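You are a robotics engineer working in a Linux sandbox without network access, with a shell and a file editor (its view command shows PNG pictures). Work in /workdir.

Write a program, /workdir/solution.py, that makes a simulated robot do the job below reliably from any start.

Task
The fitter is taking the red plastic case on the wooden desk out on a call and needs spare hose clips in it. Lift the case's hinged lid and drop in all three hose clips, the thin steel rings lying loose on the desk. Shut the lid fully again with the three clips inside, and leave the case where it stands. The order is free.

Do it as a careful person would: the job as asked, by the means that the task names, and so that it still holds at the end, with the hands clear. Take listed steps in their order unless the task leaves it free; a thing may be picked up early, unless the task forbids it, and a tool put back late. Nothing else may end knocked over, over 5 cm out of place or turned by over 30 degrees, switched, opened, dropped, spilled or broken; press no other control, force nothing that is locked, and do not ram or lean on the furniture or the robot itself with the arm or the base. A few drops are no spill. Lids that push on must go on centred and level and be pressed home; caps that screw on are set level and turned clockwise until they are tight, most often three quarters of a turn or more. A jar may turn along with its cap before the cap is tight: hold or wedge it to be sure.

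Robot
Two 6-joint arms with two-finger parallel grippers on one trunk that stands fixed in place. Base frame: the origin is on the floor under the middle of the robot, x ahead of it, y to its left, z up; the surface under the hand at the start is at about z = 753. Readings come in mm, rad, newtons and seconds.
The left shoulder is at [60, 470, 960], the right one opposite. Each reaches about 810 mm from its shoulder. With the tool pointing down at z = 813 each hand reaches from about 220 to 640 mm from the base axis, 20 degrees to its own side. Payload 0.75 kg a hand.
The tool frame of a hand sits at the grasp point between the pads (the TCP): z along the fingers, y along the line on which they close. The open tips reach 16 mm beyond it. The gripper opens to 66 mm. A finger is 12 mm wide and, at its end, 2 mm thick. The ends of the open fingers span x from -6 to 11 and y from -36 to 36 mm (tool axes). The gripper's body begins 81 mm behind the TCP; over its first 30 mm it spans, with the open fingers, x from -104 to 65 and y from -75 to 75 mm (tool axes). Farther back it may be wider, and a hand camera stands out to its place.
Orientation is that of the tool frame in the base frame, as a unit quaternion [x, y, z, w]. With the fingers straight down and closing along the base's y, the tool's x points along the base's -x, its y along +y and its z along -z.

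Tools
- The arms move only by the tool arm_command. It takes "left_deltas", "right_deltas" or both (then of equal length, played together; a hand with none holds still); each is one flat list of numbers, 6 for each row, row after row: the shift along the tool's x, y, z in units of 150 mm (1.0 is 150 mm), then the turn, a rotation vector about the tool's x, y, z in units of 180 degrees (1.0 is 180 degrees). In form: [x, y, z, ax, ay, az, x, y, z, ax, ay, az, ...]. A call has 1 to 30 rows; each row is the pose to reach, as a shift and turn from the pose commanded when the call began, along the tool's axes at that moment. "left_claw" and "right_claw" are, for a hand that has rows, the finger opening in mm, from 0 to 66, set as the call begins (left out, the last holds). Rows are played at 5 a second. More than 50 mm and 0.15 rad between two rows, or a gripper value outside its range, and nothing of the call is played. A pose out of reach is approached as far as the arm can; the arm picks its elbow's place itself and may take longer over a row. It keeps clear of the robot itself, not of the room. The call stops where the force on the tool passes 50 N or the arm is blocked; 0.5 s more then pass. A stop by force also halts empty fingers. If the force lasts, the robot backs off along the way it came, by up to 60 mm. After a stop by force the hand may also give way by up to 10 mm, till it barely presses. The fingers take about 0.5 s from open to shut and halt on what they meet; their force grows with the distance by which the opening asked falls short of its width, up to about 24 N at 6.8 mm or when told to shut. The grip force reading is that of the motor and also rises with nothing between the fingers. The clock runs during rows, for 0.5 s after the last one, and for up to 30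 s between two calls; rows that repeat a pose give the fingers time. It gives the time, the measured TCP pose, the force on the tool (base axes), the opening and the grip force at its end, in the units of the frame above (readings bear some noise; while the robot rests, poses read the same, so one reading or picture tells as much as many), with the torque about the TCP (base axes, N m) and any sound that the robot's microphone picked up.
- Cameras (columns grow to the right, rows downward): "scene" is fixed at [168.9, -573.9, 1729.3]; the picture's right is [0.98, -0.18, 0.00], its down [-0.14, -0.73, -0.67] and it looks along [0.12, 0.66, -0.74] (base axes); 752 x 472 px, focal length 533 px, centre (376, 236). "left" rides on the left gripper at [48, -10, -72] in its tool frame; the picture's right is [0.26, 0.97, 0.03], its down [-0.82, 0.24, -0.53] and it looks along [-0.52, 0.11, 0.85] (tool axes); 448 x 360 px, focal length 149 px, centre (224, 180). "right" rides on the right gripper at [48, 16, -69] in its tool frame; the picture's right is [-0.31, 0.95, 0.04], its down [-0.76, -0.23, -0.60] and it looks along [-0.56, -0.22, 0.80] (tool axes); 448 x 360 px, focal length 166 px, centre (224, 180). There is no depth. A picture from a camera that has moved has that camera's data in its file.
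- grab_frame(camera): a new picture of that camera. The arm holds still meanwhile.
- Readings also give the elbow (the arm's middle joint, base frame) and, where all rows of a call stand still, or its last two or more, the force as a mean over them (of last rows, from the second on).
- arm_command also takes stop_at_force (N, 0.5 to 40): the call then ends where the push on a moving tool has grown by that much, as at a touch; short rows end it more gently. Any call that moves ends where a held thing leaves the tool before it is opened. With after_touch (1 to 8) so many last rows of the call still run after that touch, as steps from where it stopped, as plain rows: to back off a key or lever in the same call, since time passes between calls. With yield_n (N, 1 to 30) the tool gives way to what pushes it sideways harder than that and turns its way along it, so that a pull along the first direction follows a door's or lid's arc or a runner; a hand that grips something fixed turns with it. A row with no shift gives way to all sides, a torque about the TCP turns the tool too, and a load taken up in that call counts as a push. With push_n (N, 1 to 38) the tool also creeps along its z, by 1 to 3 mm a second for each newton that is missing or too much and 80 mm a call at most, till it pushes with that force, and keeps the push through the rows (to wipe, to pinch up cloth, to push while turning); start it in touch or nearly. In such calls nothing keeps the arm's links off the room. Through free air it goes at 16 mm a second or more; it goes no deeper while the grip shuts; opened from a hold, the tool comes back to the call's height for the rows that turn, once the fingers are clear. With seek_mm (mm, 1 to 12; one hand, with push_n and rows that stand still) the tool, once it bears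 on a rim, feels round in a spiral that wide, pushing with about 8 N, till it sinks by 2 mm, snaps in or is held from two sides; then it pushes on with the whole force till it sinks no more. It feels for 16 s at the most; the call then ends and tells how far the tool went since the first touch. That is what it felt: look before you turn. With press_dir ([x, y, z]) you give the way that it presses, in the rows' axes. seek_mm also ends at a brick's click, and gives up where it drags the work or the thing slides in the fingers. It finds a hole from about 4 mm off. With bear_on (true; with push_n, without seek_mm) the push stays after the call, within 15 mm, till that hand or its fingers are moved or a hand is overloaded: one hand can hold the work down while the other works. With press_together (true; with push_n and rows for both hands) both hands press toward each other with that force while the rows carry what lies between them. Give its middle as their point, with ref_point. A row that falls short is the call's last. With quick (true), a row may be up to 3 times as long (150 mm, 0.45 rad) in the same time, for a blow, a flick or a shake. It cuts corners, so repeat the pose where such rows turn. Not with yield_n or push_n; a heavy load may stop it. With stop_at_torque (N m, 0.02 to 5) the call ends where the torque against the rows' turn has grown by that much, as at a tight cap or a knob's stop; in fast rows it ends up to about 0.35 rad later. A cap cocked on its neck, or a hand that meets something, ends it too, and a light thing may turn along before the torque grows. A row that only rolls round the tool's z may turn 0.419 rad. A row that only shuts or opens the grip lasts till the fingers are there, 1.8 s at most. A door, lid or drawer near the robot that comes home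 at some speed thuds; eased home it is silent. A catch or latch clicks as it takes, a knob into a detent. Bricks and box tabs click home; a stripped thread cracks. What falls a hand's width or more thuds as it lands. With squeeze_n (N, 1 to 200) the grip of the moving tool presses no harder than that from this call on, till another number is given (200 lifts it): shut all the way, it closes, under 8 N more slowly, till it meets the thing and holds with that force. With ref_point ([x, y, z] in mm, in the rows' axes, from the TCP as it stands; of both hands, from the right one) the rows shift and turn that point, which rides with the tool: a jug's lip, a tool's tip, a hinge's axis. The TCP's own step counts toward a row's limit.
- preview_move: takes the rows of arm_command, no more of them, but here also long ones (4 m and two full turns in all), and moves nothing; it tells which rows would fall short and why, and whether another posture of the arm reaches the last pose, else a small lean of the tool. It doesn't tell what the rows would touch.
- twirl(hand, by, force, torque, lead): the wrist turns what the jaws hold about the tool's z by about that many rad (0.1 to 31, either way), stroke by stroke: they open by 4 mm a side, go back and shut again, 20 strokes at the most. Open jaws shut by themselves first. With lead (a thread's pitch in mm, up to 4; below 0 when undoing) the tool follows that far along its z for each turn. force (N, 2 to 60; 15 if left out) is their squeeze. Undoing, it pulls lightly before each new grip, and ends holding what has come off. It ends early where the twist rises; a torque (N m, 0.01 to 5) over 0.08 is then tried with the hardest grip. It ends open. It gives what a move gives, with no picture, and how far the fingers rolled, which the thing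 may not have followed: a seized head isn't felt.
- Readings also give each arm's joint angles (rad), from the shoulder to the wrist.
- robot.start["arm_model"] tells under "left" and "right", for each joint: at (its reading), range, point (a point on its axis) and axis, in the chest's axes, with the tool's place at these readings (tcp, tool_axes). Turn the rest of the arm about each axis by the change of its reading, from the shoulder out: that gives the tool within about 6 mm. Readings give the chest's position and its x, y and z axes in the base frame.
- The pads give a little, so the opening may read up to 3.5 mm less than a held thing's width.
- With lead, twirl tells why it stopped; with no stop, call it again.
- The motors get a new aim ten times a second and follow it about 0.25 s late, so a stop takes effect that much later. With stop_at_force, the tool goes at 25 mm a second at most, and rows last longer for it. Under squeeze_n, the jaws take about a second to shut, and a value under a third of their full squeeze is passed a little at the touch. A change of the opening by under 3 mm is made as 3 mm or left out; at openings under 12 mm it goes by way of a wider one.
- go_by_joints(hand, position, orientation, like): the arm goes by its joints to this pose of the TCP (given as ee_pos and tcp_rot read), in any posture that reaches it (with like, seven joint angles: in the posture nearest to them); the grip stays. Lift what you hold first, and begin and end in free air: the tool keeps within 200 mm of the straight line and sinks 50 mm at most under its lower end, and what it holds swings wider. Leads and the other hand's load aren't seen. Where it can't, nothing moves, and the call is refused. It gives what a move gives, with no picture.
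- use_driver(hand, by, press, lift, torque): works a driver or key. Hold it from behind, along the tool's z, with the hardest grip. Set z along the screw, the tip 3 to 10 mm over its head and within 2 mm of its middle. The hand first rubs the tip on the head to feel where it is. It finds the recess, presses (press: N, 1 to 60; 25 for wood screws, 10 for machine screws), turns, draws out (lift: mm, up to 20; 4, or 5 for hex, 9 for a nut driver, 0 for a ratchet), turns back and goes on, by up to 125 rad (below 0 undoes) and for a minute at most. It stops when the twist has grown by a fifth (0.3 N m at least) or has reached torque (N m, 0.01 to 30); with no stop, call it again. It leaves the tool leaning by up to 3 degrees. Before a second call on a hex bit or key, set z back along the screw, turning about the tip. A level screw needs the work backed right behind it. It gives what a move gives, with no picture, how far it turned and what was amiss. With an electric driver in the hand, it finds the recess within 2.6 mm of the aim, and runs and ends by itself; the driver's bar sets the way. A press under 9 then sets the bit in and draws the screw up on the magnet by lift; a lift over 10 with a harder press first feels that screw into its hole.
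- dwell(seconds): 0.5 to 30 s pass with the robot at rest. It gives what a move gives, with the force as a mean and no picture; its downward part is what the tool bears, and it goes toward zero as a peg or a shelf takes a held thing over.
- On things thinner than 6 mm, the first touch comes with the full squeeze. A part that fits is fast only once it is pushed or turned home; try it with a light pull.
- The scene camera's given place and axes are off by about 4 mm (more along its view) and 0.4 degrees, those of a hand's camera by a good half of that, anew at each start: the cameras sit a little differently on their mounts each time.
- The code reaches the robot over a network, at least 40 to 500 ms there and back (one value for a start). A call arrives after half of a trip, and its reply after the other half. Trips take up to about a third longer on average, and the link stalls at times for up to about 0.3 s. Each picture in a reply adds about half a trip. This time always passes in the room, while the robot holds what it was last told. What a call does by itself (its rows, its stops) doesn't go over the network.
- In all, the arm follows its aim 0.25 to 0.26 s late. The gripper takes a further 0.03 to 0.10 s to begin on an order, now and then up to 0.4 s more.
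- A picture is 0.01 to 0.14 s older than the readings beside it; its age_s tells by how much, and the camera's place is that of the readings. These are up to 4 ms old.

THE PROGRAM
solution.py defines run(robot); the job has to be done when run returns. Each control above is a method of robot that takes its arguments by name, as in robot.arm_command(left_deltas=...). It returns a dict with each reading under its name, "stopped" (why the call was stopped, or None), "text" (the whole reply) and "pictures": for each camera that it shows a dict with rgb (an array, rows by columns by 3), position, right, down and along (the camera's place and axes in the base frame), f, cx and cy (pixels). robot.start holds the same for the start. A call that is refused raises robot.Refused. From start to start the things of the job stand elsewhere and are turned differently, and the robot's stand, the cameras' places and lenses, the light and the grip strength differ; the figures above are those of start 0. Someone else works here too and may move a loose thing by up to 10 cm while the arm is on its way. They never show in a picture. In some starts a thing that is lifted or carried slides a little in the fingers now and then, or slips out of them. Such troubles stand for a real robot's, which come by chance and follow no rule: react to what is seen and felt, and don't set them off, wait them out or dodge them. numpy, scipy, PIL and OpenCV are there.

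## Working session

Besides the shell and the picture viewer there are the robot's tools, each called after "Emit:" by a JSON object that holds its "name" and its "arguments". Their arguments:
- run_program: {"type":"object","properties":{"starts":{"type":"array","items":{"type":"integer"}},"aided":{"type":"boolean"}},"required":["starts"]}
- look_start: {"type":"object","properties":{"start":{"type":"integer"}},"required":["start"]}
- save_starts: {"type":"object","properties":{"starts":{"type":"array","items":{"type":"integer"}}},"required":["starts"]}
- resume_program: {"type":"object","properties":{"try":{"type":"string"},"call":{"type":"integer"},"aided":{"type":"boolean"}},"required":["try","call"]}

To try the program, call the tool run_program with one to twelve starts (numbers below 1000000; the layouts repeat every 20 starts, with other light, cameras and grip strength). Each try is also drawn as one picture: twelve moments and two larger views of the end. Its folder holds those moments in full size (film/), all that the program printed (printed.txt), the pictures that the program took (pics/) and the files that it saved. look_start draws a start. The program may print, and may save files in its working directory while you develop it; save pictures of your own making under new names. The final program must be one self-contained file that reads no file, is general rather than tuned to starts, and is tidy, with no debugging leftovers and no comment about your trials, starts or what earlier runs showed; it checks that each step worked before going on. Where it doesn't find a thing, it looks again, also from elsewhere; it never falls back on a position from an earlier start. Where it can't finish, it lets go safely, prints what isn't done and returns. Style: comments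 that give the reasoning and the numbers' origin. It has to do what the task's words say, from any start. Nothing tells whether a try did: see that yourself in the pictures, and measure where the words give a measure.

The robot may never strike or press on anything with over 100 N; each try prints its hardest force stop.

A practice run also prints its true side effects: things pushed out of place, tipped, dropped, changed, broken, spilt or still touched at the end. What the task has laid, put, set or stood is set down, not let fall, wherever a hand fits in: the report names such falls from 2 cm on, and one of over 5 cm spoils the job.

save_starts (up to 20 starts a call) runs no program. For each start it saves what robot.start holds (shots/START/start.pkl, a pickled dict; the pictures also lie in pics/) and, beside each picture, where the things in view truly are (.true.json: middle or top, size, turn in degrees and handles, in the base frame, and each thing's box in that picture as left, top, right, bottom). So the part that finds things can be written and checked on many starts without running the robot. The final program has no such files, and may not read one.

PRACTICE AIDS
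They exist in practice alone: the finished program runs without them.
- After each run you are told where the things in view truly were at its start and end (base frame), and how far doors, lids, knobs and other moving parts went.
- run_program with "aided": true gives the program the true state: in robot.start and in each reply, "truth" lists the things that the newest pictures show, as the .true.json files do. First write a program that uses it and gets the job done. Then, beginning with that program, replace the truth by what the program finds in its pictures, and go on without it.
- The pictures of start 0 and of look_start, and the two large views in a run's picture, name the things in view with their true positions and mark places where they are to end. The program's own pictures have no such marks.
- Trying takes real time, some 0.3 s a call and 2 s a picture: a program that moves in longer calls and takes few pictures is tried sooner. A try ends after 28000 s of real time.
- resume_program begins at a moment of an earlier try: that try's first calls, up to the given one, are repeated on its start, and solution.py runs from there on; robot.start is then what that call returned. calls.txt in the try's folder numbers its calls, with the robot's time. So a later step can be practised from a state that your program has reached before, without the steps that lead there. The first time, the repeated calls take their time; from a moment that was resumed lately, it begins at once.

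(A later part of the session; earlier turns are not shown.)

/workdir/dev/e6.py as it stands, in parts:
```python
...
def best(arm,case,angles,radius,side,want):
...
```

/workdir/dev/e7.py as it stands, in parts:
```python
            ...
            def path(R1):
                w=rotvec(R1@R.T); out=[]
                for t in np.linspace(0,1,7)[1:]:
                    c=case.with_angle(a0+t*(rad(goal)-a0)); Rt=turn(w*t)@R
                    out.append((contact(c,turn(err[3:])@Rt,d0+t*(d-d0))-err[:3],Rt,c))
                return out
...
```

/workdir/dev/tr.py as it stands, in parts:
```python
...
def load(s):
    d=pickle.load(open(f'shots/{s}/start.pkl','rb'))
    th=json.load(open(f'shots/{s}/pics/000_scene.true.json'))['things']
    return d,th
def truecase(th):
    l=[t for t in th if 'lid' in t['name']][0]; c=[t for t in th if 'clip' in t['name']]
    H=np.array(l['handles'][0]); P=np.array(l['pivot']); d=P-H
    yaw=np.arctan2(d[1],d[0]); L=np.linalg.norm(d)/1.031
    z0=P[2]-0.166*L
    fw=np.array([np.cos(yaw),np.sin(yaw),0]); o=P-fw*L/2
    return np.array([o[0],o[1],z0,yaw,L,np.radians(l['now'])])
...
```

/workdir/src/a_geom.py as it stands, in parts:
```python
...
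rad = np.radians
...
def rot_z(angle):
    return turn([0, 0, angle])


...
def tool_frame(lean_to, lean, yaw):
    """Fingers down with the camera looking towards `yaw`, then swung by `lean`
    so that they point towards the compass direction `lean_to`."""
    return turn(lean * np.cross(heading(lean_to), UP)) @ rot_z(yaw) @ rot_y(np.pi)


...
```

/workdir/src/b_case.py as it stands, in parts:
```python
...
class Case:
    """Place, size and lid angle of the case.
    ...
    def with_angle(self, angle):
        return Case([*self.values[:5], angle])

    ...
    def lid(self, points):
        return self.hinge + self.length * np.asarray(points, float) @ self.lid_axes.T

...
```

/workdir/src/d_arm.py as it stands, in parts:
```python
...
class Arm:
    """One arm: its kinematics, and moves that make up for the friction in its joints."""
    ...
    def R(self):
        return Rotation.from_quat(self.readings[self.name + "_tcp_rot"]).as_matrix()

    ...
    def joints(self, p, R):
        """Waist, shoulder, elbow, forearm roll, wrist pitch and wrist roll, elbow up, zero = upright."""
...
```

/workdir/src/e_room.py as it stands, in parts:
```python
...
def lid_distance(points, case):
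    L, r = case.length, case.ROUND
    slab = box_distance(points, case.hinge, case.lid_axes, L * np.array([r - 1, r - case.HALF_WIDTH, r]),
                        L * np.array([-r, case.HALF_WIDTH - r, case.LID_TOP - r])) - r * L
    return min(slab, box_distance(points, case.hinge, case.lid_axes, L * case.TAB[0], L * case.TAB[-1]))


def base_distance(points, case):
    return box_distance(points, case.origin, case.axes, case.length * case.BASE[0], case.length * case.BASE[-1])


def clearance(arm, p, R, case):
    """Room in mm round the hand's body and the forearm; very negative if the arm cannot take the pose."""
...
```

```bash
cd /workdir && cat dev/e7.py; cat dev/mont.py; cat shots/0/pics/*scene*.true.json | head -120
```

```text
def contact(case,R,depth,side=-1):
    way=side*(case.lid_axes[:,2] if side<0 else UP)
    p=case.lid([case.TAB_FRONT+depth/case.length,0,0.02])-R@TIP
    f=finger_points(0)@R.T
    for _ in range(40):
        d=lid_distance(p+f,case)
        if d>-0.2: break
        p=p+way*max(-d,1.0)
    return p
def frames(arm,case):
    for psi in range(0,51,10):
        for tau in range(30,91,5):
            a=case.yaw-arm.side*rad(psi); yield psi,tau,tool_frame(a,rad(tau),a)
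def run(robot):
    rb=Rec(robot); rd=dict(robot.start); case=truecase(rb.truth)
    A=Arm(rb,rd,'left' if case.lid([-.8,0,0])[1]>0 else 'right'); n=A.name
    def show(tag,p): print(tag,'err',A.p-p,'lead',A.aim[0]-A.p,'F',rd[n+'_wrist_force'])
    c0=case; err=np.zeros(6)
    def look(wide=False):
        nonlocal case,err
        v=A.look(); c=truecase(rb.truth); b=[t for t in rb.truth if t['name']=='red tool case' and 'tilt' in t]
        x,sh=fit_outline(lambda e:(case.with_angle(e[6]),v.moved(e)),[*err,case.angle],[10,10,10,.07,.07,.07,.08],(25,14,7,4,2.5))
        err=x[:6]; case=case.with_angle(x[6]); w=v.moved(err)
        tip=(w.tcp+w.tool@TIP-case.lid([case.TAB_FRONT,0,case.TAB_UNDER]))@case.lid_axes
        print('        true',(c.values-c0.values*[1,1,1,1,1,0])[[0,1,3,5]]*[1,1,57.3,57.3],b and b[0]['tilt'],'| fit',err[:3],np.degrees(x[3:]),'share %.2f'%sh,'tip',tip)
    try:
        A.move([(np.array([300,A.side*200,1100.]),A.R)],claw=0)
        out=[]
        for psi,tau,R in frames(A,case):
            p=contact(case,R,11)-UP*8; m=min(clearance(A,p,R,case),clearance(A,p-case.axes[:,0]*18,R,case))
            out.append((min(m,4)*10+tau-0.1*psi,psi,tau,m,R))
        _,psi,tau,m,R=max(out,key=lambda o:o[0]); print('HOOK',n,psi,tau,'%.0f'%m)
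        pre=contact(case,R,11)-UP*8-case.axes[:,0]*18
        A.move([(pre+UP*150,R),(pre+UP*60,R)]); look()
        A.reach(contact(case,turn(err[3:])@R,11)-UP*8-case.axes[:,0]*18-err[:3],R,within=3); look()
        p=contact(case,turn(err[3:])@R,11)-UP*8-err[:3]; A.reach(p,R,step=8,within=2); show('in',p); look()
        d0=11
        for goal,d in [(6,11),(14,14),(28,18),(42,20),(55,20)]:
            a0=case.angle
            if rad(goal-3)<a0: continue
            def path(R1):
                w=rotvec(R1@R.T); out=[]
                for t in np.linspace(0,1,7)[1:]:
                    c=case.with_angle(a0+t*(rad(goal)-a0)); Rt=turn(w*t)@R
                    out.append((contact(c,turn(err[3:])@Rt,d0+t*(d-d0))-err[:3],Rt,c))
                return out
            R1=R
            if goal>6:
                out=[]
                for psi,tau,Rc in frames(A,case):
                    if np.linalg.norm(rotvec(Rc@R.T))>rad(36): continue
                    m=min(clearance(A,*x) for x in path(Rc)[1::2]); out.append((min(m,6)*10+min(tau,85)-0.1*psi,psi,tau,m,Rc))
                _,psi,tau,m,R1=max(out,key=lambda o:o[0]); print('SEG',goal,psi,tau,'%.0f'%m)
            P=[x[:2] for x in path(R1)]; A.move(P,step=10); R=R1; d0=d; show('lift %d'%goal,P[-1][0]); look()
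        gap=-case.lid_axes[:,2]*15; back=-case.axes[:,0]*50
        A.move([(A.p+gap,R),(A.p+gap+back,R)],step=15); look(); rb.dwell(seconds=10); look()
    finally: rb.save()
import sys, cv2, numpy as np
out,cols,w=sys.argv[1],int(sys.argv[2]),int(sys.argv[3])
ims=[cv2.imread(f) for f in sys.argv[4:]]
ims=[cv2.resize(i,(w,int(i.shape[0]*w/i.shape[1])),interpolation=cv2.INTER_CUBIC if w>i.shape[1] else cv2.INTER_AREA) for i in ims]
for i,f in zip(ims,sys.argv[4:]): cv2.putText(i,f.split('/')[1][:14]+' '+f.split('/')[-1][:-4] if f.count('/')>1 else f,(3,14),0,0.45,(0,255,255),1)
rows=[]
for k in range(0,len(ims),cols):
    r=ims[k:k+cols]; h=max(i.shape[0] for i in r)
    r=[np.pad(i,((0,h-i.shape[0]),(0,0),(0,0))) for i in r]
    r=np.hstack(r); rows.append(np.pad(r,((0,0),(0,cols*w-r.shape[1]),(0,0))))
cv2.imwrite(out,np.vstack(rows))
{"time_s": 0.0, "things": [{"name": "tool case lid", "centre": [507.0, 86.0, 850.0], "handles": [[319.0, 62.0, 858.0]], "moves": "turns", "axis": [-0.12, 0.99, 0.0], "pivot": [681.0, 107.0, 812.0], "now": 5.9, "shut_open": [0.0, 60.0], "box": [385, 213, 578, 327]}, {"name": "hose clip", "centre": [343.0, -202.0, 758.0], "size": [40.0, 32.0, 11.0], "yaw": 27.0, "tilt": 0, "foot_top_z": [753.0, 764.0], "box": [425, 417, 446, 431]}, {"name": "hose clip", "centre": [545.0, 357.0, 758.0], "size": [50.0, 43.0, 11.0], "yaw": -6.0, "tilt": 0, "foot_top_z": [753.0, 764.0], "box": [446, 198, 466, 212]}, {"name": "hose clip", "centre": [392.0, -144.0, 758.0], "size": [60.0, 53.0, 11.0], "yaw": -22.0, "tilt": 0, "foot_top_z": [753.0, 764.0], "box": [436, 380, 468, 408]}]}
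```

View /workdir/runs/010_start1/film.png

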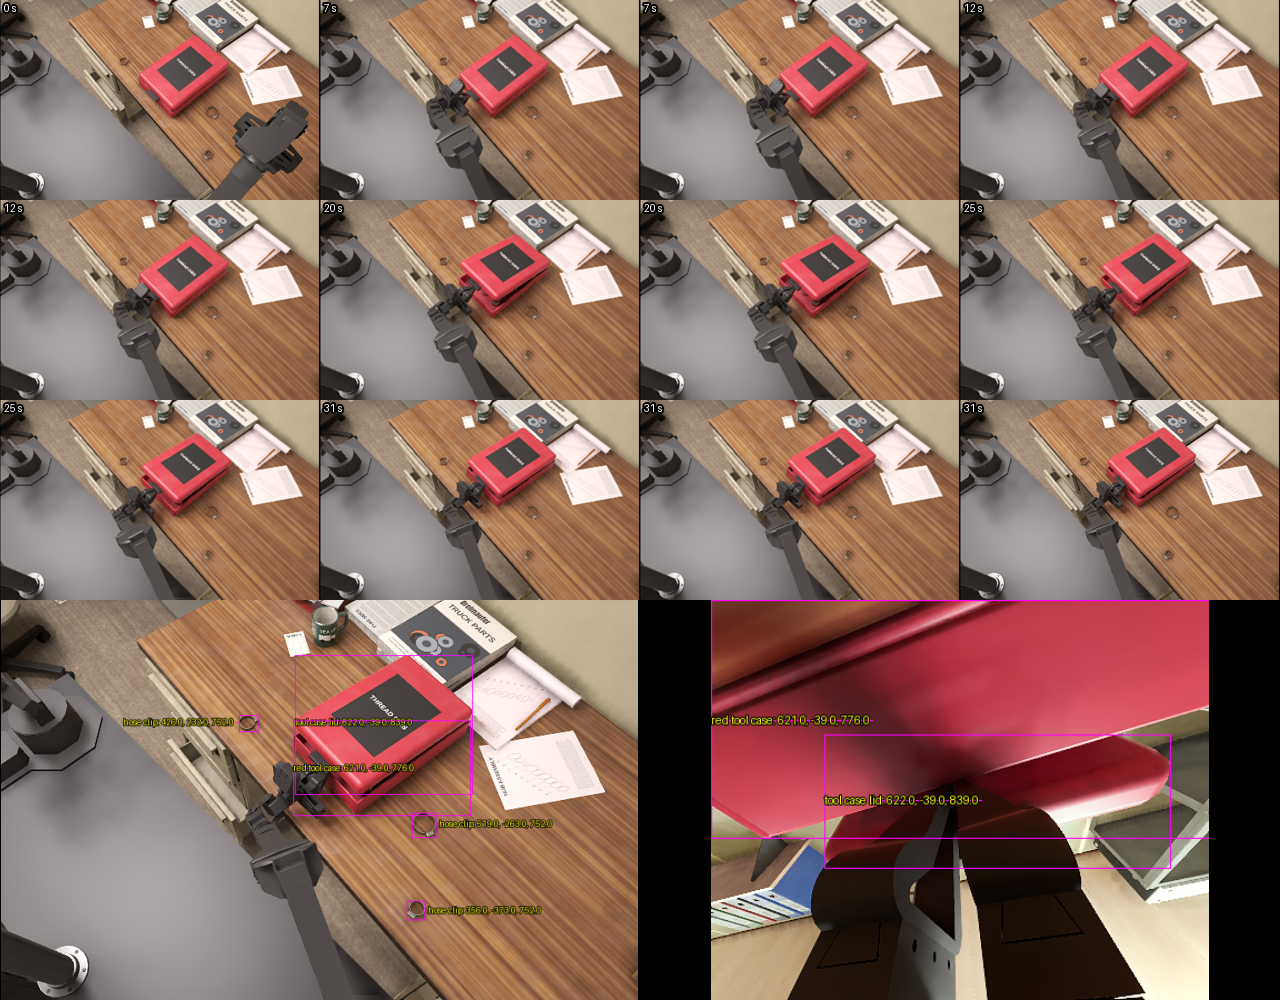

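View /workdir/start0/pics/000_scene.png

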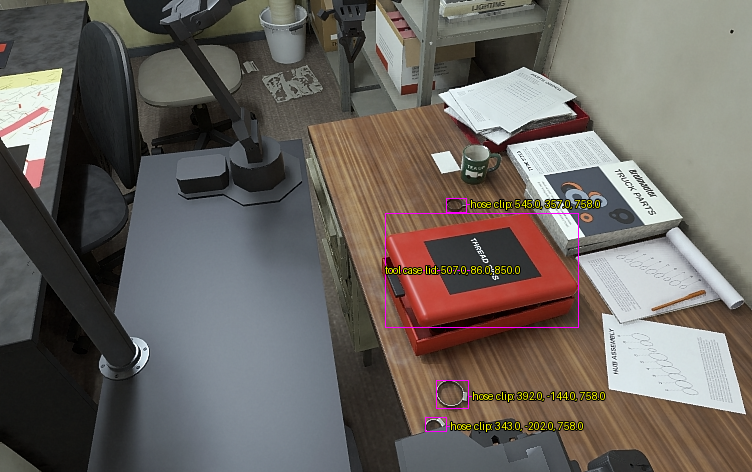

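```bash
cd /workdir && head -c 3500 runs/010_start6/printed.txt; echo ......; head -c 3000 runs/010_start1/printed.txt; python3 - <<'E'
import pickle
s,log=pickle.load(open('runs/010_start6/log.pkl','rb'))
for n,kw,r in log[3:7]:
    print(n, {k:(len(v) if isinstance(v,list) else v) for k,v in kw.items()}); print(r['text'][:900]); print(list(r.keys()))
print(s['arm_model'])
E
```

```text
HOOK left 0 40 -10
        true [0. 0. 0. 0.] 0 | fit [ 1.3 -1.  -6.7] [-1.7  0.3 -1.6 -0.6] share 0.67 tip [-4.8  1.4  5.8]
        true [0. 0. 0. 0.] 0 | fit [-13.6 -10.9 -13.8] [-4.1  1.8 -3.2 -0.6] share 0.90 tip [-20.6  -7.6 -15. ]
in err [-29.3  63.   22.6] lead [  43.4  -46.2 -232.2] F [-2.6, 11.7, 5.6]
        true [0. 0. 0. 0.] 0 | fit [-4.6 -8.  -2.1] [-3.1 -0.5 -3.1 -0.4] share 0.98 tip [ -7.6  67.9 -21.9]
lift 6 err [ 66.2  34.5 236.4] lead [ -63.2  -39.6 -216.9] F [-10.7, 19.1, -10.4]
        true [0. 0. 0. 0.] 0 | fit [-3.6 -9.   0.4] [-1.6 -3.2  0.1 -0.6] share 0.98 tip [ 76.9  32.5 247.7]
SEG 14 10 30 -5
lift 14 err [101.2  41.1 259.3] lead [ -98.2  -44.4 -239.4] F [1.2, -1.9, 4.8]
        true [0. 0. 0. 0.] 0 | fit [-3.6 -9.2  0.3] [-0.9 -3.2  1.  -0.6] share 0.98 tip [118.6  38.4 312. ]
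SEG 28 0 60 8
lift 28 err [ 63.9  26.  191.8] lead [ -61.7  -24.5 -172.4] F [-2.8, 6.5, -1.2]
        true [0. 0. 0. 0.] 0 | fit [-5.9 -8.2  4.2] [-1.4 -3.3  0.5 -1.1] share 1.00 tip [129.5  25.1 368.4]
SEG 42 0 85 24
lift 42 err [ 53.8  29.4 191.1] lead [ -52.6  -27.4 -170. ] F [1.0, -4.9, 4.9]
        true [0. 0. 0. 0.] [] | fit [-5.9 -8.2  4.2] [-1.4 -3.3  0.5 -1.1] share 0.00 tip [172.5  28.3 424.1]
SEG 55 0 85 16
lift 55 err [ 11.3  25.3 171.1] lead [ -10.9  -21.8 -154.1] F [-2.9, 6.4, -2.3]
        true [0. 0. 0. 0.] [] | fit [-5.9 -8.2  4.2] [-1.4 -3.3  0.5 -1.1] share 0.00 tip [193.4  25.5 461. ]
        true [0. 0. 0. 0.] [] | fit [-5.9 -8.2  4.2] [-1.4 -3.3  0.5 -1.1] share 0.00 tip [193.9  25.8 460.6]
        true [0. 0. 0. 0.] [] | fit [-5.9 -8.2  4.2] [-1.4 -3.3  0.5 -1.1] share 0.00 tip [193.9  25.8 460.6]
......
HOOK right 0 55 6
        true [0. 0. 0. 0.] 0 | fit [-0.3  1.2  3.6] [ 1.7 -0.1 -1.5  0.2] share 0.93 tip [-8.4 -2.5 27.9]
        true [0. 0. 0. 0.] 0 | fit [-1.8 -2.   2.8] [ 2.  -0.6  0.   0.2] share 1.00 tip [ -6.8  -1.5 -32.2]
in err [ 0.  -0.3  0.1] lead [-3.1  6.9 18.9] F [4.7, 16.7, -9.7]
        true [0. 0. 0. 0.] 0 | fit [-1.7 -1.8  2.4] [ 2.  -0.9 -0.   0.4] share 1.00 tip [ 11.3  -0.  -31.8]
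lift 6 err [-2.4 -3.8 -8.9] lead [ 4.6  2.9 26.7] F [2.3, 13.4, -13.3]
        true [ 0.5 -0.4  0.1  4.8] 0 | fit [-1.5  3.6  2.3] [ 1.3 -0.9 -1.9 -0.3] share 0.70 tip [ 9.2  0.8 14.5]
SEG 14 0 85 21
lift 14 err [ 0.6 -4.2 -9.9] lead [ 1.6  4.2 10.4] F [-5.3, -17.8, 3.5]
        true [ 0.6 -0.1  0.  12.6] 0 | fit [-7.9  2.9  4.1] [-4.4 -1.2  0.8 -0.1] share 0.18 tip [18.5 -4.9 74.4]
SEG 28 0 70 9
lift 28 err [ -40.9    1.  -133.7] lead [ 42.6  -0.7 156.6] F [-3.2, -16.2, 8.0]
        true [ 0.6 -0.4  0.1  7. ] 0 | fit [ 9.9 -6.5  4.2] [ 3.4  0.9 -2.5 -0.7] share 0.42 tip [ 36.8 -10.5  36.8]
SEG 42 0 85 46
lift 42 err [ -61.9   -8.2 -201. ] lead [ 62.6   5.2 226.9] F [-1.5, 15.2, -14.3]
        true [13.3 -1.3  0.4  7.7] 0 | fit [25.9  1.4 -1.1] [ 3.3  4.4 -2.7 -0.9] share 0.27 tip [66.9 -3.6 36.4]
SEG 55 0 85 49
lift 55 err [ -40.8    4.5 -236.2] lead [ 43.2  -3.8 235.8] F [-10.1, -9.9, -3.0]
        true [62.6  0.9  0.4 12.7] 0 | fit [25.9  1.4 -1.1] [ 3.3  4.4 -2.7 -0.9] share 0.00 tip [134.1   1.5  61.3]
   >> 23 stops so far: 1, the hardest at 50 N
   >> 23 stopped in row 5 (right hand): the force on the tool passed its limit at 50 N (the readings are from after the stop); the commanded pose is now the measured one
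Traceback (most recent call last):
  File "solution.py", line 503, in run
    A.move([(A.p+gap,R),(A.p+gap+back,R)],step=15); look(); rb.dwell(seconds=10); look()
    ~~~~~~^^^^^^^^^^^^^^^^^^^^^^^^^^^^^^^^^^^^^^^^
  File "solution.py", line 334, in move
    self.send(commands[first:first + 30], claw, **options)
    ~~~~~~~~~^^^^^^^^^^^^^^^^^^^^^^^^^^^^^^^^^^^^^^^^^^^^^
  File "solution.py", line 347, in send
    raise GiveUp(f"the {self.name} arm was stopped: {reply['stopped']}")
<run_path>.GiveUp: the right arm was stopped: stopped in row 5 (right hand): the force on the tool passed its limit at 50 N (the readings are from after the stop); the commanded pose is now the measured one
arm_command {'left_deltas': 18}
time: 8.5
left_ee_pos: [249.0, 34.6, 819.7]
left_tcp_rot: [-0.018, 0.938, 0.016, 0.345]
left_wrist_force: [0.3, -2.8, 6.0]
left_moment: [0.28, -0.04, 0.26]
left_opening: 0.0
left_gripper_force: 25.6
left_joint angles: [1.436, 0.62, 0.0, 1.674, -0.871, 1.005, 2.021]
left_elbow: [89.9, 249.0, 1170.2]
left hand out of reach, approached as far as the arm can: row 1 (row 1: the arm would meet the robot's body; short by 19.0 mm and 0.0 rad)
right_ee_pos: [300.2, -470.3, 1157.5]
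right_tcp_rot: [0.001, 1.0, -0.002, -0.004]
right_wrist_force: [1.7, -1.0, 1.1]
right_moment: [-0.04, 0.02, 0.03]
right_opening: 66.1
right_gripper_force: 0.1
right_joint angles: [0.002, -0.337, 0.0, 1.587, -0.003, 1.899, 0.002]
right_elbow: [17.0, -470.1, 1263.1]
left joints allow a turn about the tool's z of: [0.698, -0.698]
chest position: [-0.1, 0.0, 960.0]
chest axes: [[1.0, 0.0, 0.0], [0.0, 1.0, 0.0], [0.0, 0.0, 1
['stopped', 'text', 'time', 'left_ee_pos', 'left_tcp_rot', 'left_wrist_force', 'left_moment', 'left_opening', 'left_gripper_force', 'left_joint angles', 'left_elbow', 'left hand out of reach, approached as far as the arm can', 'right_ee_pos', 'right_tcp_rot', 'right_wrist_force', 'right_moment', 'right_opening', 'right_gripper_force', 'right_joint angles', 'right_elbow', "left joints allow a turn about the tool's z of", 'chest position', 'chest axes', 'truth', 'pictures']
arm_command {'left_deltas': 18}
time: 9.6
left_ee_pos: [249.0, 34.7, 819.4]
left_tcp_rot: [-0.018, 0.938, 0.016, 0.345]
left_wrist_force: [0.4, -3.7, 5.7]
left_moment: [0.34, -0.06, 0.27]
left_opening: 0.0
left_gripper_force: 25.4
left_joint angles: [1.436, 0.62, 0.0, 1.674, -0.873, 1.004, 2.023]
left_elbow: [89.9, 249.0, 1170.2]
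left hand out of reach, approached as far as the arm can: row 1 (row 1: the arm would meet the robot's body; short by 23.0 mm and 0.017 rad)
right_ee_pos: [300.2, -470.3, 1157.5]
right_tcp_rot: [0.001, 1.0, -0.002, -0.004]
right_wrist_force: [0.9, -1.2, 2.0]
right_moment: [-0.07, 0.04, -0.02]
right_opening: 66.1
right_gripper_force: 0.0
right_joint angles: [0.002, -0.337, 0.0, 1.587, -0.003, 1.899, 0.002]
right_elbow: [17.0, -470.1, 1263.1]
left joints allow a turn about the tool's z of: [0.698, -0.698]
chest position: [-0.1, 0.0, 960.0]
chest axes: [[1.0, 0.0, 0.0], [0.0, 1.0, 0.0], [0.0, 0.0
['stopped', 'text', 'time', 'left_ee_pos', 'left_tcp_rot', 'left_wrist_force', 'left_moment', 'left_opening', 'left_gripper_force', 'left_joint angles', 'left_elbow', 'left hand out of reach, approached as far as the arm can', 'right_ee_pos', 'right_tcp_rot', 'right_wrist_force', 'right_moment', 'right_opening', 'right_gripper_force', 'right_joint angles', 'right_elbow', "left joints allow a turn about the tool's z of", 'chest position', 'chest axes', 'truth', 'pictures']
arm_command {'left_deltas': 18}
time: 10.7
left_ee_pos: [249.0, 34.7, 819.3]
left_tcp_rot: [-0.018, 0.938, 0.016, 0.345]
left_wrist_force: [0.4, -3.8, 4.8]
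left_moment: [0.31, -0.07, 0.28]
left_opening: 0.0
left_gripper_force: 25.6
left_joint angles: [1.436, 0.62, 0.0, 1.674, -0.873, 1.004, 2.023]
left_elbow: [89.9, 249.0, 1170.2]
left hand out of reach, approached as far as the arm can: row 1 (row 1: the arm would meet the robot's body; short by 27.0 mm and 0.017 rad)
right_ee_pos: [300.2, -470.3, 1157.5]
right_tcp_rot: [0.001, 1.0, -0.002, -0.004]
right_wrist_force: [0.6, -1.4, 1.6]
right_moment: [-0.07, 0.09, -0.02]
right_opening: 66.1
right_gripper_force: 0.0
right_joint angles: [0.002, -0.337, 0.0, 1.587, -0.003, 1.899, 0.002]
right_elbow: [17.0, -470.1, 1263.1]
left joints allow a turn about the tool's z of: [0.698, -0.698]
chest position: [-0.1, 0.0, 960.0]
chest axes: [[1.0, 0.0, 0.0], [0.0, 1.0, 0.0], [0.0, 0.
['stopped', 'text', 'time', 'left_ee_pos', 'left_tcp_rot', 'left_wrist_force', 'left_moment', 'left_opening', 'left_gripper_force', 'left_joint angles', 'left_elbow', 'left hand out of reach, approached as far as the arm can', 'right_ee_pos', 'right_tcp_rot', 'right_wrist_force', 'right_moment', 'right_opening', 'right_gripper_force', 'right_joint angles', 'right_elbow', "left joints allow a turn about the tool's z of", 'chest position', 'chest axes', 'truth', 'pictures']
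arm_command {'left_deltas': 18}
time: 11.8
left_ee_pos: [249.0, 34.7, 819.3]
left_tcp_rot: [-0.018, 0.938, 0.016, 0.345]
left_wrist_force: [-0.3, -2.9, 6.2]
left_moment: [0.3, -0.07, 0.24]
left_opening: 0.0
left_gripper_force: 25.9
left_joint angles: [1.436, 0.62, 0.0, 1.674, -0.873, 1.004, 2.023]
left_elbow: [89.9, 249.0, 1170.2]
left hand out of reach, approached as far as the arm can: row 1 (row 1: the arm would meet the robot's body; short by 29.0 mm and 0.017 rad)
right_ee_pos: [300.2, -470.3, 1157.5]
right_tcp_rot: [0.001, 1.0, -0.002, -0.004]
right_wrist_force: [1.4, -1.2, 1.2]
right_moment: [-0.08, 0.08, -0.01]
right_opening: 66.1
right_gripper_force: 0.0
right_joint angles: [0.002, -0.337, 0.0, 1.587, -0.003, 1.899, 0.002]
right_elbow: [17.0, -470.1, 1263.1]
left joints allow a turn about the tool's z of: [0.698, -0.698]
chest position: [-0.1, 0.0, 960.0]
chest axes: [[1.0, 0.0, 0.0], [0.0, 1.0, 0.0], [0.0, 0.
['stopped', 'text', 'time', 'left_ee_pos', 'left_tcp_rot', 'left_wrist_force', 'left_moment', 'left_opening', 'left_gripper_force', 'left_joint angles', 'left_elbow', 'left hand out of reach, approached as far as the arm can', 'right_ee_pos', 'right_tcp_rot', 'right_wrist_force', 'right_moment', 'right_opening', 'right_gripper_force', 'right_joint angles', 'right_elbow', "left joints allow a turn about the tool's z of", 'chest position', 'chest axes', 'truth', 'pictures']
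{'left': {'at': [0.00192, -0.3379, 0.0, 1.58703, -0.00175, 1.90014, 0.00227], 'range': [[-3.05433, 3.05433], [-1.81514, 1.22173], [0.0, 0.0], [0.03491, 3.10669], [-3.05433, 3.05433], [-1.8326, 2.19911], [-3.05433, 3.05433]], 'point': [[60.0, 470.0, -48.0], [60.0, 470.0, 0.0], [60.0, 470.0, 0.0], [16.7, 470.1, 302.8], [206.5, 469.7, 366.0], [301.3, 469.6, 397.6], [300.5, 469.7, 292.9]], 'axis': [[0.0, 0.0, -1.0], [0.0019, 1.0, 0.0], [0.0, 0.0, 0.0], [0.0019, 1.0, 0.0], [-0.9487, 0.0018, -0.3162], [0.0013, 1.0, 0.0016], [0.0077, -0.0016, 1.0]], 'slides': [False, False, False, False, False, False, False], 'tcp': [299.9, 469.9, 197.9], 'tool_axes': [[-1.0, -0.0018, 0.0069], [-0.0018, 1.0, 0.0016], [-0.0069, 0.0016, -1.0]]}, 'right': {'at': [0.0014, -0.33632, 0.0, 1.58703, -0.00279, 1.89979, 0.00157], 'range': [[-3.05433, 3.05433], [-1.81514, 1.22173], [0.0, 0.0], [0.03491, 3.10669], [-3.05433, 3.05433], [-1.8326, 2.19911], [-3.05433, 3.05433]], 'point': [[60.0, -470.0, -48.1], [60.0, -470.0, 0.0], [60.0, -470.0, 0.0], [17.2, -470.1, 302.8], [207.0, -469.8, 365.8], [301.9, -469.6, 397.3], [301.0, -469.9, 292.5]], 'axis': [[0.0, 0.0, 1.0], [-0.0014, 1.0, 0.0], [0.0, 0.0, 0.0], [-0.0014, 1.0, 0.0], [0.9492, 0.0014, 0.3147], [-0.0005, 1.0, -0.0027], [-0.0088, -0.0027, -1.0]], 'slides': [False, False, False, False, False, False, False], 'tcp': [300.3, -470.2, 197.5], 'tool_axes': [[-1.0, 0.0018, 0.008], [0.0018, 1.0, -0.0027], [-0.008, -0.0027, -1.0]]}}
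```

```bash
cd /workdir && cat > dev/lib.py <<'E'
import sys
sys.path.insert(0,'/workdir/dev')
for f in __import__('glob').glob('/workdir/src/*.py').__class__(sorted(__import__('glob').glob('/workdir/src/*.py'))):
    exec(compile(open(f).read(),f,'exec'))
from tr import *
E
python3 - <<'E'
exec(open('/workdir/dev/lib.py').read())
for s in range(20):
    d,th=load(s)
    import json,glob
    al={}
    for f in glob.glob(f'shots/{s}/pics/*.true.json'):
        for t in json.load(open(f))['things']: al[(t['name'],tuple(t['centre']))]=t
    c=Case(truecase(th)); tab=c.with_angle(0).lid([-1.06,0,0])
    print(s,'tab',tab.round(0),'yaw %.0f L %.0f ang %.1f desk %.0f'%(np.degrees(c.yaw),c.length,np.degrees(c.angle),c.desk),[(int(t['centre'][0]),int(t['centre'][1]),int(t['size'][1])) for t in al.values() if 'clip' in t['name']], np.round(d['left_ee_pos']),np.round(d['right_ee_pos']))
E
```

```text
0 tab [306.  60. 812.] yaw 7 L 357 ang 5.9 desk 753 [(343, -202, 32), (545, 357, 43), (392, -144, 53)] [ 300.  470. 1158.] [ 300. -470. 1158.]
1 tab [355. -34. 807.] yaw -4 L 362 ang -0.0 desk 747 [(356, -373, 31), (426, 232, 41), (519, -263, 51)] [ 300.  470. 1158.] [ 300. -469. 1157.]
2 tab [287. -24. 804.] yaw -6 L 363 ang -0.0 desk 744 [(302, -221, 34), (519, 290, 45), (346, -393, 56)] [ 300.  470. 1157.] [ 286. -209. 1219.]
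3 tab [311.  45. 811.] yaw 1 L 333 ang 8.4 desk 756 [(445, -268, 32), (541, 296, 42), (603, -181, 52)] [ 300.  470. 1158.] [ 300. -470. 1158.]
4 tab [347.  69. 797.] yaw 4 L 323 ang 10.6 desk 743 [(416, -200, 31), (490, 330, 41), (568, -126, 51)] [ 294.  198. 1202.] [ 273. -101. 1176.]
5 tab [354.  84. 800.] yaw 5 L 353 ang -0.0 desk 741 [(385, -115, 30), (374, 427, 40), (639, -259, 49)] [ 300.  470. 1157.] [ 301. -470. 1158.]
6 tab [266.  32. 809.] yaw 2 L 358 ang -0.0 desk 750 [(383, -311, 30), (320, 237, 39), (517, -170, 49)] [ 300.  470. 1158.] [ 300. -470. 1158.]
7 tab [289.  41. 811.] yaw 2 L 365 ang -0.0 desk 750 [(417, -229, 32), (496, 212, 42), (495, -169, 52)] [ 300.  470. 1158.] [ 300. -470. 1157.]
8 tab [319.  67. 805.] yaw -9 L 322 ang -0.0 desk 752 [(420, -189, 33), (528, 189, 43), (479, -320, 54)] [ 300.  470. 1158.] [ 254. -141. 1185.]
9 tab [332.  84. 803.] yaw 7 L 349 ang -0.0 desk 745 [(479, -280, 30), (431, 450, 40), (541, -271, 49)] [ 300.  470. 1158.] [ 300. -470. 1158.]
10 tab [322.   7. 805.] yaw 9 L 334 ang 9.3 desk 750 [(431, -133, 33), (471, 399, 43), (550, -305, 53)] [ 300.  470. 1157.] [ 300. -470. 1158.]
11 tab [323.   2. 808.] yaw 2 L 327 ang -0.0 desk 754 [(369, -218, 34), (583, 338, 45), (405, -281, 56)] [ 301.  470. 1188.] [ 256. -137. 1192.]
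12 tab [332.  92. 805.] yaw -18 L 326 ang 7.3 desk 751 [(359, -161, 32), (396, 242, 42), (445, -167, 52)] [ 300.  470. 1158.] [ 300. -470. 1157.]
13 tab [317. 130. 804.] yaw -2 L 318 ang -0.0 desk 751 [(462, -239, 32), (426, 437, 42), (462, -136, 52)] [ 306.  179. 1181.] [ 300. -470. 1158.]
14 tab [296.  31. 806.] yaw -12 L 355 ang -0.0 desk 747 [(294, -339, 32), (417, 299, 42), (455, -204, 52)] [ 300.  470. 1158.] [ 300. -470. 1157.]
15 tab [314.  78. 809.] yaw -3 L 332 ang 5.5 desk 754 [(445, -244, 31), (312, 347, 40), (541, -327, 50)] [ 254.  142. 1197.] [ 300. -470. 1157.]
16 tab [424.   9. 817.] yaw -6 L 350 ang 4.7 desk 759 [(532, -301, 35), (576, 295, 45), (612, -203, 56)] [ 300.  470. 1158.] [ 300. -470. 1158.]
17 tab [356.  68. 811.] yaw -2 L 330 ang -0.0 desk 756 [(518, -267, 33), (412, 309, 43), (386, -192, 54)] [ 300.  470. 1158.] [ 300. -470. 1157.]
18 tab [377.  -3. 814.] yaw 3 L 329 ang 6.5 desk 759 [(418, -176, 32), (488, 333, 42), (549, -355, 52)] [ 301.  470. 1197.] [ 252. -144. 1198.]
19 tab [362.  17. 805.] yaw -1 L 325 ang 6.2 desk 751 [(330, -344, 30), (428, 221, 40), (436, -213, 49)] [ 301.  470. 1183.] [ 266. -116. 1186.]
```

```bash
cd /workdir && cat > dev/t4.py <<'E'
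exec(open('/workdir/dev/lib.py').read())
def fork(case,side,psi,tau,roll=0):
    h=-side*psi
    return case.lid_axes@tool_frame(h,tau,h+side*np.pi/2)@rot_z(side*roll)
def pad_pose(case,side,R,point,depth,opening=66):
    return point-R@np.array([0,side*opening/2,16-depth])
def fing(opening):
    return np.array([[x*(6+.31*s),y*(opening/2+k*(2+.36*s)),16-s] for s in np.arange(0,66,4) for x in (-1,1) for y in (-1,1) for k in (0,1)])
for s in range(20):
    d,th=load(s); c=Case(truecase(th)); rd=dict(d); line=f'{s:2d}'
    for name in ('left','right'):
        A=Arm(None,rd,name); sg=A.side; best=[]
        for psi in (50,55,60,65,70,75):
          for tau in (55,60,65,70,75,80,85):
            ms=[];qs=[]
            for ang,drop in [(c.angle,10)]+[(rad(a),0) for a in (15,30,45,55)]:
                k=c.with_angle(ang); R=fork(k,sg,rad(psi),rad(tau))
                P=k.lid([k.TAB_FRONT+4/k.length,sg*k.TAB_HALF,k.TAB_UNDER-drop/k.length]); p=pad_pose(k,sg,R,P,16)
                f=p+fing(66)@R.T; up=f[(fing(66)[:,1]*sg<0)]
                ms.append([clearance(A,p,R,k),base_distance(f,k),lid_distance(up,k)]); qs.append(A.joints(p,R))
            ms=np.array(ms); best.append((min(ms[:,0].min(),ms[:,1].min()+4,ms[:,2].min()),psi,tau,ms.min(0),np.array(qs)))
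        b=max(best,key=lambda b:min(b[0],12)+.05*b[2])
        line+=f' | {name[0]} m{b[0]:.0f} psi{b[1]} tau{b[2]} {b[3].round(0)} q0{b[4][0,3:].round(1)} q1{b[4][-1,3:].round(1)}'
    print(line)
E
python3 dev/t4.py
```

```text
 0 | l m17 psi75 tau85 [20. 13. 24.] q0[-2.8  1.3  1.4] q1[-1.4  0.9 -1. ] | r m-1000 psi50 tau85 [-1000.    26.    21.] q0[-3.   0.9 -1.6] q1[0.5 1.2 1.9]
 1 | l m-1000 psi50 tau85 [-1000.     3.    21.] q0[3.  1.1 1.6] q1[-0.5  1.2 -1.8] | r m11 psi70 tau85 [18.  7. 23.] q0[ 2.8  1.3 -1.5] q1[1.1 1.  1.2]
 2 | l m11 psi70 tau85 [18.  7. 23.] q0[-2.8  1.2  1.5] q1[-1.1  1.  -1.3] | r m-1000 psi50 tau85 [-1000.     3.    21.] q0[-2.6  1.3 -1.6] q1[0.5 0.8 1.8]
 3 | l m24 psi70 tau85 [27. 26. 24.] q0[-2.7  1.1  1.3] q1[-1.3  0.9 -1. ] | r m24 psi70 tau85 [27. 26. 24.] q0[ 2.8  0.9 -1.3] q1[1.1 0.9 1.3]
 4 | l m24 psi65 tau85 [33. 38. 24.] q0[-2.8  1.1  1.3] q1[-1.2  0.9 -1.1] | r m-1000 psi50 tau85 [-1000.    46.    23.] q0[-3.   0.7 -1.5] q1[0.5 1.1 1.9]
 5 | l m10 psi70 tau85 [17.  6. 23.] q0[-2.7  1.4  1.5] q1[-1.2  1.  -1.1] | r m-1000 psi50 tau85 [-1000.     2.    21.] q0[-3.   1.  -1.6] q1[0.5 1.1 1.9]
 6 | l m2 psi75 tau60 [2. 6. 8.] q0[-2.8  0.7  1.4] q1[-1.   1.5 -1.4] | r m7 psi75 tau75 [ 7.  6. 19.] q0[ 2.8  1.  -1.4] q1[1.1 1.2 1.3]
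 7 | l m10 psi75 tau75 [14.  6. 18.] q0[-2.7  1.1  1.5] q1[-1.2  1.2 -1.2] | r m10 psi75 tau80 [17.  6. 21.] q0[ 2.8  1.  -1.4] q1[1.1 1.1 1.3]
 8 | l m8 psi70 tau85 [11.  4. 25.] q0[-2.4  1.4  1.5] q1[-1.2  1.1 -1. ] | r m-1000 psi50 tau85 [-1000.     0.    23.] q0[-2.5  1.1 -1.8] q1[0.3 0.7 2. ]
 9 | l m10 psi70 tau65 [19.  6. 10.] q0[-2.8  0.8  1.5] q1[-1.   1.4 -1.3] | r m-1000 psi50 tau85 [-1000.     2.    21.] q0[-3.   1.  -1.6] q1[0.5 1.1 1.9]
10 | l m18 psi75 tau75 [18. 38. 20.] q0[-2.7  0.8  1.2] q1[-1.2  1.  -1.1] | r m23 psi60 tau85 [36. 36. 23.] q0[ 2.8  1.  -1.3] q1[0.9 1.  1.4]
11 | l m8 psi75 tau75 [18.  4. 20.] q0[-2.7  1.   1.4] q1[-1.2  1.1 -1.2] | r m9 psi70 tau85 [12.  5. 25.] q0[ 2.7  1.2 -1.5] q1[1.2 0.9 1.1]
12 | l m23 psi50 tau85 [47. 29. 23.] q0[-2.6  1.2  1.3] q1[-0.8  1.2 -1.3] | r m23 psi50 tau85 [23. 29. 23.] q0[-2.2  0.9 -2. ] q1[0.1 0.7 2.3]
13 | l m8 psi70 tau85 [11.  4. 25.] q0[-2.5  1.5  1.6] q1[-1.3  1.1 -0.9] | r m-1000 psi50 tau85 [-1000.     0.    23.] q0[-2.6  0.9 -1.9] q1[0.3 1.  2.1]
14 | l m10 psi70 tau85 [17.  6. 23.] q0[-2.5  1.3  1.4] q1[-1.2  1.2 -1.2] | r m-1000 psi50 tau85 [-1000.     2.    21.] q0[-2.4  1.2 -1.8] q1[0.3 0.7 2. ]
15 | l m20 psi65 tau85 [32. 16. 24.] q0[-2.7  1.3  1.4] q1[-1.2  1.  -1.1] | r m16 psi75 tau80 [20. 12. 23.] q0[ 2.8  0.8 -1.3] q1[1.1 0.9 1.3]
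16 | l m-1000 psi50 tau85 [-1000.    19.    21.] q0[-2.9  0.9  1.4] q1[-0.7  1.3 -1.7] | r m-1000 psi50 tau85 [-1000.    19.    21.] q0[-2.9  0.9 -1.6] q1[0.5 1.2 1.9]
17 | l m9 psi70 tau85 [13.  5. 25.] q0[-2.5  1.3  1.4] q1[-1.2  1.1 -1.1] | r m7 psi75 tau85 [13.  3. 25.] q0[ 2.7  1.  -1.4] q1[1.1 0.9 1.3]
18 | l m19 psi70 tau85 [27. 15. 25.] q0[-2.7  1.   1.3] q1[-1.1  0.9 -1.3] | r m-1000 psi50 tau85 [-1000.    26.    23.] q0[ 3.1  0.9 -1.5] q1[0.6 1.2 1.7]
19 | l m22 psi65 tau85 [33. 18. 24.] q0[-2.7  1.1  1.3] q1[-1.1  1.  -1.3] | r m18 psi70 tau85 [27. 14. 25.] q0[ 2.7  1.  -1.3] q1[1.1 0.9 1.2]
```

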